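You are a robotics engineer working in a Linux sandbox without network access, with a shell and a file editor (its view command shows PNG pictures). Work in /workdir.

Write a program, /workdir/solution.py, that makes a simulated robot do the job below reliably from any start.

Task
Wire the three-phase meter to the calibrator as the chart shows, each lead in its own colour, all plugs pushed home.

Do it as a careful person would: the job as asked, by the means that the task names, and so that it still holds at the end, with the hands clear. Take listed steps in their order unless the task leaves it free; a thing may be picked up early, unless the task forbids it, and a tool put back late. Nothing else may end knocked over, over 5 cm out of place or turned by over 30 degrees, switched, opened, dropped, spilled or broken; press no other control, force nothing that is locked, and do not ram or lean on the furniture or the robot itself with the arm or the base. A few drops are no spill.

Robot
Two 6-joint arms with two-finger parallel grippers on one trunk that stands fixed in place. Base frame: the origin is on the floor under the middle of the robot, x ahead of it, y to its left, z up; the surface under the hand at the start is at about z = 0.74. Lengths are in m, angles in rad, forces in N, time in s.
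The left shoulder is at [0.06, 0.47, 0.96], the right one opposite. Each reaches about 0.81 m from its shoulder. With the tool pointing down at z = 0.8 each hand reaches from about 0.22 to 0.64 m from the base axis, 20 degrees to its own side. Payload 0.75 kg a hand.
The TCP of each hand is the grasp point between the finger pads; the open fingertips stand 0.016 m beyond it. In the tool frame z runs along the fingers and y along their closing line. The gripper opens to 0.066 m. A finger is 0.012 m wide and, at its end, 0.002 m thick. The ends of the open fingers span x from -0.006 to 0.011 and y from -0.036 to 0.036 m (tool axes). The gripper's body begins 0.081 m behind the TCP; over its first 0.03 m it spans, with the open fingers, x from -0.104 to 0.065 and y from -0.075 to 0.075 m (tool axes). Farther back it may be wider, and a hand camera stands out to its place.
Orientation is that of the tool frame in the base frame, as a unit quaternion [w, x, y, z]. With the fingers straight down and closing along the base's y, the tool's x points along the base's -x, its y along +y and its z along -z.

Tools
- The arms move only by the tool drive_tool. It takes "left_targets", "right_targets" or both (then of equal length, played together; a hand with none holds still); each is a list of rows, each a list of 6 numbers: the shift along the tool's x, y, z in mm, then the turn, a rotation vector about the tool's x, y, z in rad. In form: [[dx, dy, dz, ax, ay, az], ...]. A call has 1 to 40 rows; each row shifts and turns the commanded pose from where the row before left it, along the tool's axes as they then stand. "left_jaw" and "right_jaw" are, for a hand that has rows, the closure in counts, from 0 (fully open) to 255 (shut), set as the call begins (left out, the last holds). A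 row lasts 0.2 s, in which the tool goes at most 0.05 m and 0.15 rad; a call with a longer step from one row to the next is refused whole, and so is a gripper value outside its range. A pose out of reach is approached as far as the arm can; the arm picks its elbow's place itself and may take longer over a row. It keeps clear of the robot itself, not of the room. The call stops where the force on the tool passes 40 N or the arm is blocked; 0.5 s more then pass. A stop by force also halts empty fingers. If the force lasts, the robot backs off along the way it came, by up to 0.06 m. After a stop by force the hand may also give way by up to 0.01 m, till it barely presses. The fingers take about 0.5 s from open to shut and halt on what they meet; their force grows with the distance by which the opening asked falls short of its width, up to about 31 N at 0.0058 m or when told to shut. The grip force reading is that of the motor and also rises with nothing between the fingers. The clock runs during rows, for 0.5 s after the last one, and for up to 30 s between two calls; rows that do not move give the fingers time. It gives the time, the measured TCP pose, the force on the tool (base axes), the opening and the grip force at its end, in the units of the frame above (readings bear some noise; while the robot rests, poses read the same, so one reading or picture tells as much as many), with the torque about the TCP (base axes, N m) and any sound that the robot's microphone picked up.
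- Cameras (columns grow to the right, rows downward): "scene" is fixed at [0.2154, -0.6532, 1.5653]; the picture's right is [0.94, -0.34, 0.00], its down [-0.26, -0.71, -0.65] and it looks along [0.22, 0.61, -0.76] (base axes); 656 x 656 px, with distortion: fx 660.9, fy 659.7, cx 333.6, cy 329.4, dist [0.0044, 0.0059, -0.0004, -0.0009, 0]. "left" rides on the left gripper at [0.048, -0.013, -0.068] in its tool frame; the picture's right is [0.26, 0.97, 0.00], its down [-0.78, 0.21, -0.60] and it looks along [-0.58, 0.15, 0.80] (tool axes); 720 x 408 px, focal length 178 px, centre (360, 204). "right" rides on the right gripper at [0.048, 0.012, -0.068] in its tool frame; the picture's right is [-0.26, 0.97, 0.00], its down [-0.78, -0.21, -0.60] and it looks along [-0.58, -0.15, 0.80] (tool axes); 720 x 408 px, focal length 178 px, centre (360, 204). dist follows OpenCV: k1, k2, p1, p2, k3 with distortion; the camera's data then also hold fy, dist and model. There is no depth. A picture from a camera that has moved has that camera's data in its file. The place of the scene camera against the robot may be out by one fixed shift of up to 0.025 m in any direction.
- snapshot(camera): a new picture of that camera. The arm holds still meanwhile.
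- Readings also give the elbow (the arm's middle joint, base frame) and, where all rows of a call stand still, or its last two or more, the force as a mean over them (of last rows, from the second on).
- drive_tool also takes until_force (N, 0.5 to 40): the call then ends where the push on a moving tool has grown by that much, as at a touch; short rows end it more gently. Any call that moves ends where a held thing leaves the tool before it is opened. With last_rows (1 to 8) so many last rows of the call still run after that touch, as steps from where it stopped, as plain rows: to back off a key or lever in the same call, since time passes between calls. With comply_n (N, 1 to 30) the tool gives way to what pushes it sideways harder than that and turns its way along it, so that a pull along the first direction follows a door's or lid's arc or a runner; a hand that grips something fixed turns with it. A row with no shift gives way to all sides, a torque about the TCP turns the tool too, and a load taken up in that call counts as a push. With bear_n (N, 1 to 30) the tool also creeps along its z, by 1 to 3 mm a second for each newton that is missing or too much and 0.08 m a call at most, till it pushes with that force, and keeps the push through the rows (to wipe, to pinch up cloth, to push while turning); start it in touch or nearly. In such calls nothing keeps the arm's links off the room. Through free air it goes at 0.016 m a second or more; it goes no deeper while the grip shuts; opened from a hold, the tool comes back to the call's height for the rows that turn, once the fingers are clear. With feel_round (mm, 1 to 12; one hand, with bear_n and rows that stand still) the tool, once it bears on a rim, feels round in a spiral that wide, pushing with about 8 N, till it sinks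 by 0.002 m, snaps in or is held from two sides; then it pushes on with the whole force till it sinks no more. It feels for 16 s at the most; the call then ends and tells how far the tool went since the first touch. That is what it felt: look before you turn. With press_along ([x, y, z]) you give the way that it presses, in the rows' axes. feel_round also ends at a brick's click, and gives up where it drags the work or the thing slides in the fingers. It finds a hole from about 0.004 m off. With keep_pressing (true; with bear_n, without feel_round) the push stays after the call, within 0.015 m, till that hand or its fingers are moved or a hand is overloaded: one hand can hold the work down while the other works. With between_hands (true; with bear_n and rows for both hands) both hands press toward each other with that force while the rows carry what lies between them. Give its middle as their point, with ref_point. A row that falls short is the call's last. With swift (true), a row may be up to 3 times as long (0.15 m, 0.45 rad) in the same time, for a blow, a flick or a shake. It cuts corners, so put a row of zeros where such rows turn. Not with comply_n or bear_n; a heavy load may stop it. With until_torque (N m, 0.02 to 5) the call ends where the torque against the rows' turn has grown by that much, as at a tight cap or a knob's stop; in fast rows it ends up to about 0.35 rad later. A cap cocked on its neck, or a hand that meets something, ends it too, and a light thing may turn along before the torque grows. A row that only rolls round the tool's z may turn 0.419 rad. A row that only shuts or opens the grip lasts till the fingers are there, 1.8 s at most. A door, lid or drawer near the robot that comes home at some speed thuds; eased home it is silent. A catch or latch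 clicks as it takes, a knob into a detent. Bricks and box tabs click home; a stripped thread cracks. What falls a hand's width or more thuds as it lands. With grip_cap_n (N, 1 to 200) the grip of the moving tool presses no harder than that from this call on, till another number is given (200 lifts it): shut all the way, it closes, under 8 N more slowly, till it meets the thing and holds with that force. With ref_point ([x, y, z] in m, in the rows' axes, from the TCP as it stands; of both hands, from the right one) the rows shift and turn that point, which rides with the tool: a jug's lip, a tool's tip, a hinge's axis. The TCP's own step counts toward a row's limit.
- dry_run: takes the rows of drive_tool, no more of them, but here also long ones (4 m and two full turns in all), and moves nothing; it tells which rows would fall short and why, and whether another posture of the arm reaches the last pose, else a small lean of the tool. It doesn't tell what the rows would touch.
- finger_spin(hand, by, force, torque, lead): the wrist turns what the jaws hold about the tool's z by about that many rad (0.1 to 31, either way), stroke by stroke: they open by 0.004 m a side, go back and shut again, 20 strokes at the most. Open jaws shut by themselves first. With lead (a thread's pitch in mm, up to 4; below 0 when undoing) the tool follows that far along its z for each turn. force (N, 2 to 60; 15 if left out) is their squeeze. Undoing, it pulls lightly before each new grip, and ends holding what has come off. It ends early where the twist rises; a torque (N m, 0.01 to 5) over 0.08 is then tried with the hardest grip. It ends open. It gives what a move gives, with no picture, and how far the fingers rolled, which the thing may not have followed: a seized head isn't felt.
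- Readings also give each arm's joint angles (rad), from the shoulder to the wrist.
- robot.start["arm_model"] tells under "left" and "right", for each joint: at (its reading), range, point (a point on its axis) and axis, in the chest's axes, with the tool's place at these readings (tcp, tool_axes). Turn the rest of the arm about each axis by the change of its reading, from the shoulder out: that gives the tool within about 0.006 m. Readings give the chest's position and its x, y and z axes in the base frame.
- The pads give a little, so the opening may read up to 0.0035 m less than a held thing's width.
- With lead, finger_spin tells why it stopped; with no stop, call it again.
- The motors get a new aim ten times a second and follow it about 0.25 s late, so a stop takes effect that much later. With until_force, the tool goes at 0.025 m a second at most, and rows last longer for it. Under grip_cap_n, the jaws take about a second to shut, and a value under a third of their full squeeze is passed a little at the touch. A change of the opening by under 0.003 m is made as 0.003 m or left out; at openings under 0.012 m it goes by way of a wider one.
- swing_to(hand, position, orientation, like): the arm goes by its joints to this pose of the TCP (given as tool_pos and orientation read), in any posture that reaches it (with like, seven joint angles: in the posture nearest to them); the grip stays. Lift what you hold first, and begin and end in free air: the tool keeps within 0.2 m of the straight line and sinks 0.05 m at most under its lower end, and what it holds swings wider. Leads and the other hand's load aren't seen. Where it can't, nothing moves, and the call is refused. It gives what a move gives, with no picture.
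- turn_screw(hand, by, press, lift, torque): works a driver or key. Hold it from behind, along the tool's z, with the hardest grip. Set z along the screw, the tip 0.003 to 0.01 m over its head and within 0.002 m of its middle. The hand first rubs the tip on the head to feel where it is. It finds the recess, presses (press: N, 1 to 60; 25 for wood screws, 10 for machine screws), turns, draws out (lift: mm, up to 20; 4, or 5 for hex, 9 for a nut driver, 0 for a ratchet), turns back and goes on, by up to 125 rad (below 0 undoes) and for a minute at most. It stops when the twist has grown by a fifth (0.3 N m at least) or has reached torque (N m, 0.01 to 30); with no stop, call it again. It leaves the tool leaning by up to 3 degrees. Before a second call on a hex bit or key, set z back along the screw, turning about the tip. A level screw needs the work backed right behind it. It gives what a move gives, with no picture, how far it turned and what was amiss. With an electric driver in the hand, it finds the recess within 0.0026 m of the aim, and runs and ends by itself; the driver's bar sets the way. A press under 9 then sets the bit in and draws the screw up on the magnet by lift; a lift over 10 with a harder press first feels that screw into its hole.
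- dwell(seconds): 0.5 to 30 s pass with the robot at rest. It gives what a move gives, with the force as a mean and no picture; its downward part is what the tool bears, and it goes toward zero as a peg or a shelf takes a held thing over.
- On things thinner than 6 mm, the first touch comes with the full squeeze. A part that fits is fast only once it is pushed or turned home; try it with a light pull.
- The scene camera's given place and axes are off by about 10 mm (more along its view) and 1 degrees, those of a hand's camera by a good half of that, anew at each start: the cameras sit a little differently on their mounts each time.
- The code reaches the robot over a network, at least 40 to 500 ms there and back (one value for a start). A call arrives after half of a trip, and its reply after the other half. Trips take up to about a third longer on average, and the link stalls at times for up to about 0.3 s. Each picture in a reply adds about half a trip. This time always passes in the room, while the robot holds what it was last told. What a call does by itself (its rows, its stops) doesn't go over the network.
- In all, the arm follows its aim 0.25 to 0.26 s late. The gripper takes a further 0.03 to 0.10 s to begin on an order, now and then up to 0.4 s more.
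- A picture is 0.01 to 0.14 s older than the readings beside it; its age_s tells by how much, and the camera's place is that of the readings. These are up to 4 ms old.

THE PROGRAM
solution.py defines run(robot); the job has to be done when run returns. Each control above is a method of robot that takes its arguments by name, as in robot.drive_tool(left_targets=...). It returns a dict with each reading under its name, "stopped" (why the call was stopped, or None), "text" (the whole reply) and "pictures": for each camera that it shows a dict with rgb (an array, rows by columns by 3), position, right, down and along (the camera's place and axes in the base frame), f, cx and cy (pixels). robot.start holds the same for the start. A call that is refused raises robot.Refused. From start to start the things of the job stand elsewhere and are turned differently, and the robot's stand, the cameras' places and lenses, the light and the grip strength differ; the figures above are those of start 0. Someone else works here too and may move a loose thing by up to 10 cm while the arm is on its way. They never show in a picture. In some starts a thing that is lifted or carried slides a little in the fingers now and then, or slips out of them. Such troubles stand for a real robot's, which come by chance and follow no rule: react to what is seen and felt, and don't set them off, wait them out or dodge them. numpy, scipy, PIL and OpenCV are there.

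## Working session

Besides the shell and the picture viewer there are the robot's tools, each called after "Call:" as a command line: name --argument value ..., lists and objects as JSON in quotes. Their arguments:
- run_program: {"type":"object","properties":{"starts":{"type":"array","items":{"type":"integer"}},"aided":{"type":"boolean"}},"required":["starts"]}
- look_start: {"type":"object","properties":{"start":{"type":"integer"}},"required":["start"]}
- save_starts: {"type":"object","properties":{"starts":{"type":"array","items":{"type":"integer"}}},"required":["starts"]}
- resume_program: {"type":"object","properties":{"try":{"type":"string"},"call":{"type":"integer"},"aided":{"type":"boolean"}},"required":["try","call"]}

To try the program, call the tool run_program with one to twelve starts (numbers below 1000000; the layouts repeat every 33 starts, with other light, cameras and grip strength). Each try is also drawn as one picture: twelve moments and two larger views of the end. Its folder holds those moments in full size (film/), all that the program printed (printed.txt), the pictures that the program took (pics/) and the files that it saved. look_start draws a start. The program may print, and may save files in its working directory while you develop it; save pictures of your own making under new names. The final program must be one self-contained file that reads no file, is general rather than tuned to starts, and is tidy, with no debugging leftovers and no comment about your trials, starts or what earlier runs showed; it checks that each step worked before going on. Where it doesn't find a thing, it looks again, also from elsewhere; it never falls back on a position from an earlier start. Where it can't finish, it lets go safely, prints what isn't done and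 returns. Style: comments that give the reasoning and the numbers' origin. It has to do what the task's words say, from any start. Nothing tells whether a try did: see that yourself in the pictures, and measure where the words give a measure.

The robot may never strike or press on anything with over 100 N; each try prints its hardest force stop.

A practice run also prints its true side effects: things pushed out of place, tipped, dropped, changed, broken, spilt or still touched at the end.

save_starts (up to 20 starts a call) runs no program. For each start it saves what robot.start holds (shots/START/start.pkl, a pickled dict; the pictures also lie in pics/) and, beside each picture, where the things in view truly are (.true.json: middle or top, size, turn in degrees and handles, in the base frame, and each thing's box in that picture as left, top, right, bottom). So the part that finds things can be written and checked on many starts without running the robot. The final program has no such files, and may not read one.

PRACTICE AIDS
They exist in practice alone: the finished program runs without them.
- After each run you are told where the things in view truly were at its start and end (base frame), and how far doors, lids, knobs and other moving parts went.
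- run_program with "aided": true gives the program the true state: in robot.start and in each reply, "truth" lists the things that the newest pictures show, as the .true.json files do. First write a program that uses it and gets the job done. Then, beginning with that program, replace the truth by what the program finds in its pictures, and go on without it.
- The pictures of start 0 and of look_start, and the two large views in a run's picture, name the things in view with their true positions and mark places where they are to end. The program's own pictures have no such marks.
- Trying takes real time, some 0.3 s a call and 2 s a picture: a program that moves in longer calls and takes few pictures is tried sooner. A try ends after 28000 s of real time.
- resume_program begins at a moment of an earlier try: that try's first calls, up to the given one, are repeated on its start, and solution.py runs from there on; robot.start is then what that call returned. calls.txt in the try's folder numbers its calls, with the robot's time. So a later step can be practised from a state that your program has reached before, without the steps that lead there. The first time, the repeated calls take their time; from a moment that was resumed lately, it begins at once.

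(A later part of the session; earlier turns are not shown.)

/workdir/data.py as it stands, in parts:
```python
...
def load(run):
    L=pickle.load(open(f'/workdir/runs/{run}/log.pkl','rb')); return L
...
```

```bash
cd /workdir
python tmp/whites.py 043
python - <<'E'
import glob,cv2,numpy as np,re,json
rows=[]
for s,y in ((531907,-0.271),(650929,-0.172)):
    d=f'/workdir/runs/043_start{s}'
    fs=sorted((int(re.match(r'(\d+)_',f.split('/')[-1])[1]),f) for f in glob.glob(d+'/pics/*.png') if 'scene' not in f)
    c=[]
    for n,f in fs[-20:]:
        j=json.load(open(f[:-4]+'.json')); v=np.array([0.515,y,0.784])-j['position']
        z=v@np.array(j['along']); u=j['cx']+j['f']*(v@np.array(j['right']))/z; w=j['cy']+j['f']*(v@np.array(j['down']))/z
        c.append((abs(u-375)+200*z,n,f,u,w))
    t=[]
    for _,n,f,u,w in sorted(c)[:2]:
        im=cv2.resize(cv2.getRectSubPix(cv2.imread(f),(150,100),(float(u),float(w)))[::-1,::-1],None,fx=3.6,fy=3.6,interpolation=cv2.INTER_CUBIC)
        cv2.putText(im,f'{s} {n}/{fs[-1][0]}',(4,18),0,0.6,(255,0,255),2); t.append(im)
    rows.append(np.hstack(t))
cv2.imwrite('/workdir/tmp/blue.png',np.vstack(rows))
E
```

```text
(no output)
```

View /workdir/tmp/whites_043.png

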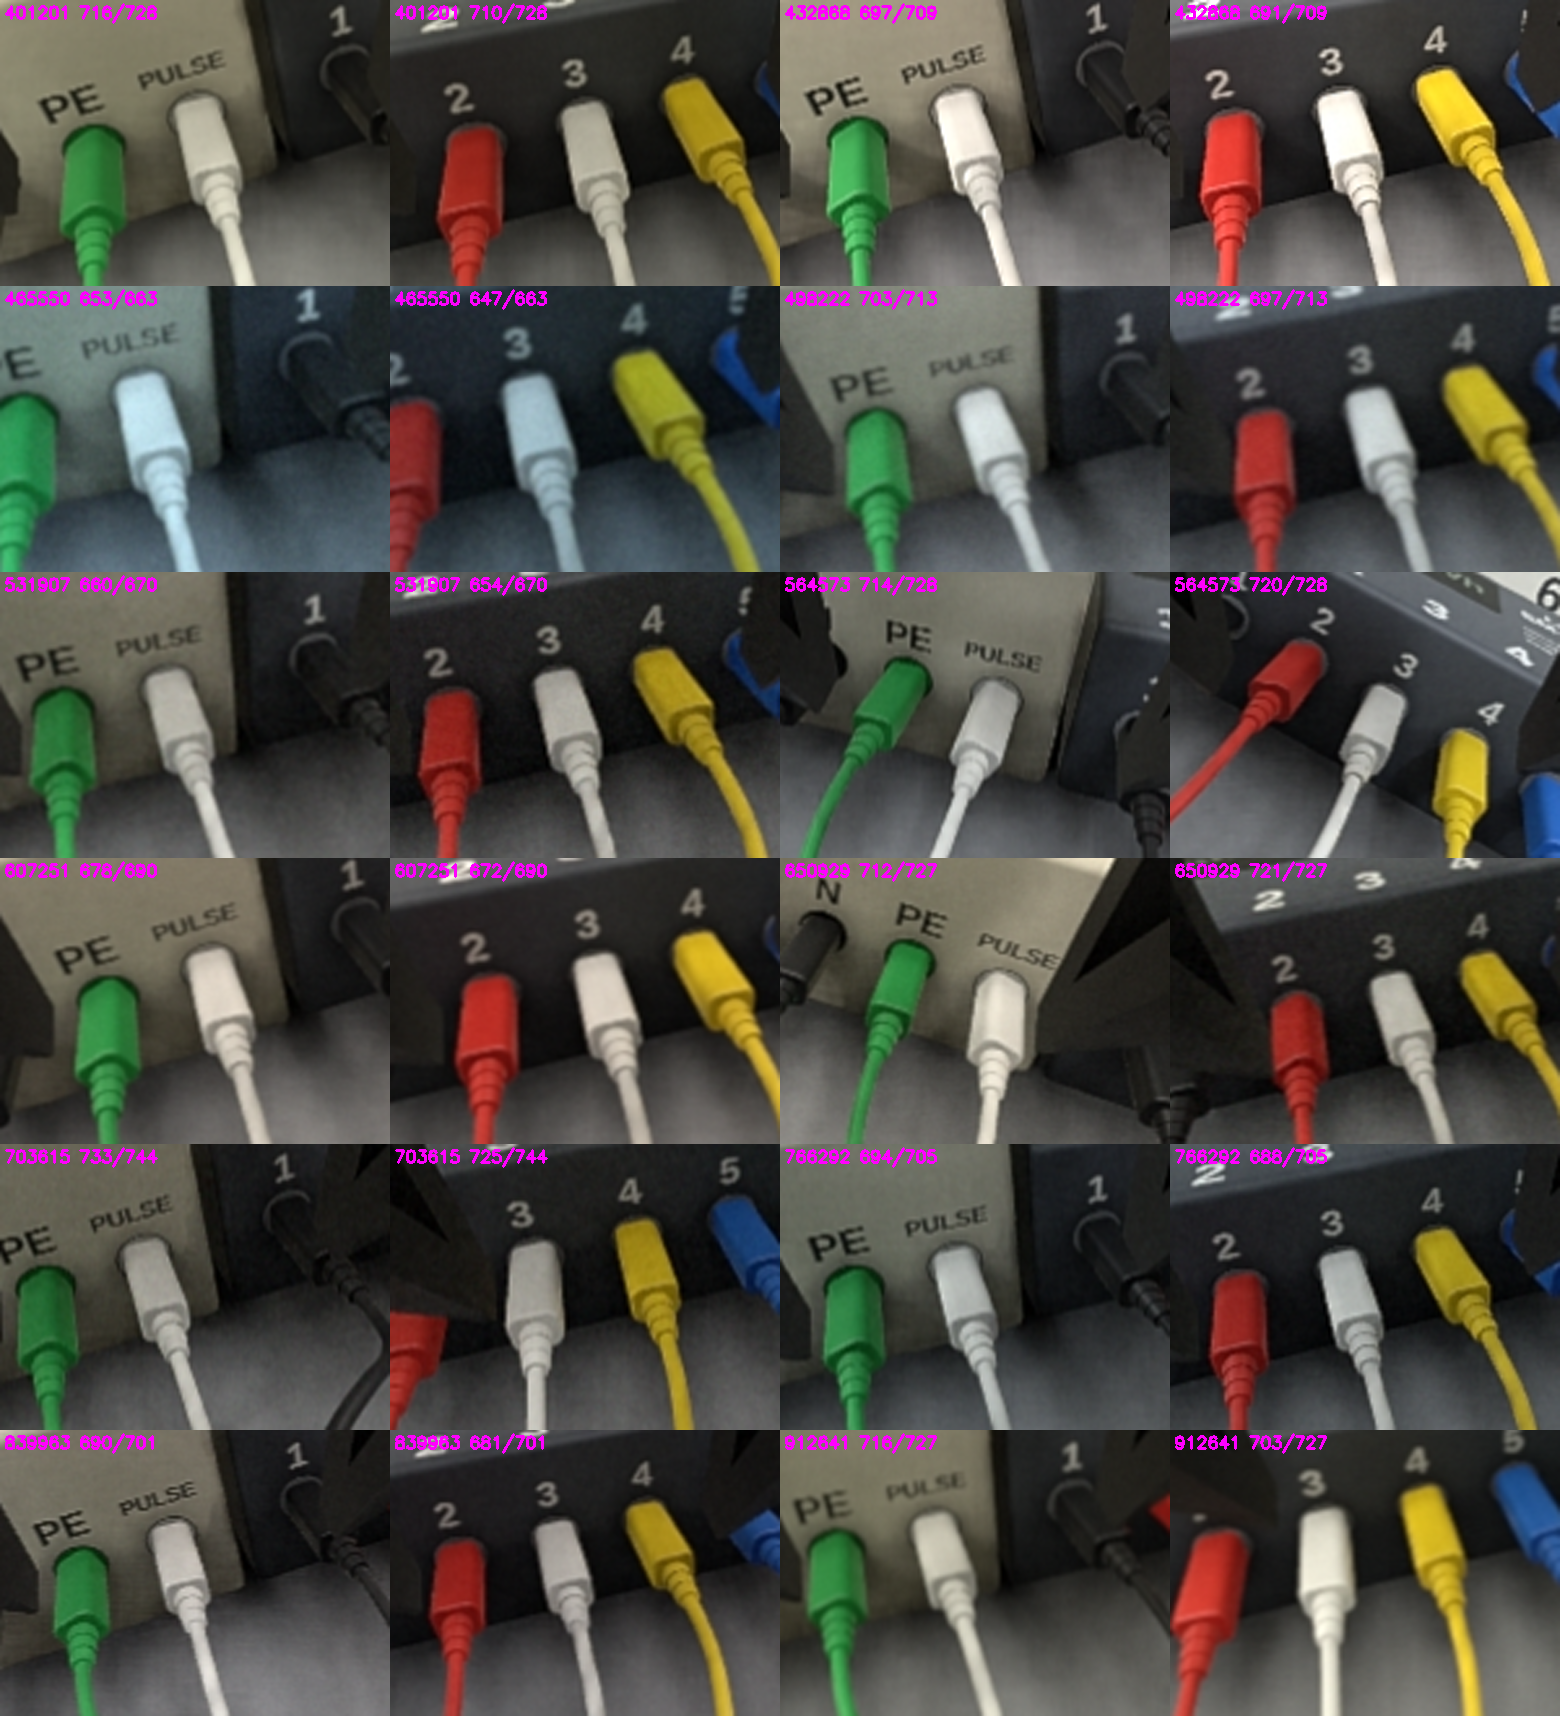

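View /workdir/tmp/blue.png

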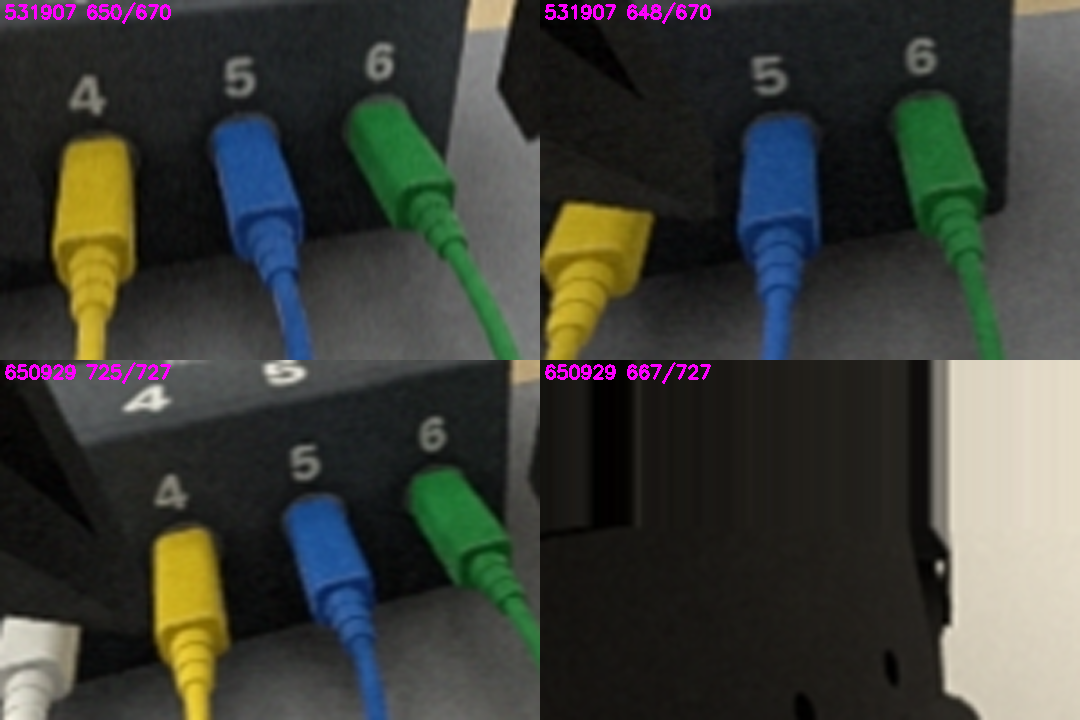

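```bash
cd /workdir && cmp solution.py runs/042_start23104/solution.py && cmp solution.py runs/043_start912641/solution.py && echo "identical to the tested file"; grep -nE "^(import|from) " solution.py; grep -cE "open\(|pickle|imread|imwrite|truth" solution.py
```

```text
identical to the tested file
13:import copy
14:import itertools
16:import cv2
17:import numpy as np
18:from scipy.optimize import least_squares, linear_sum_assignment
19:from scipy.spatial import ConvexHull
20:from scipy.spatial.transform import Rotation
0
```

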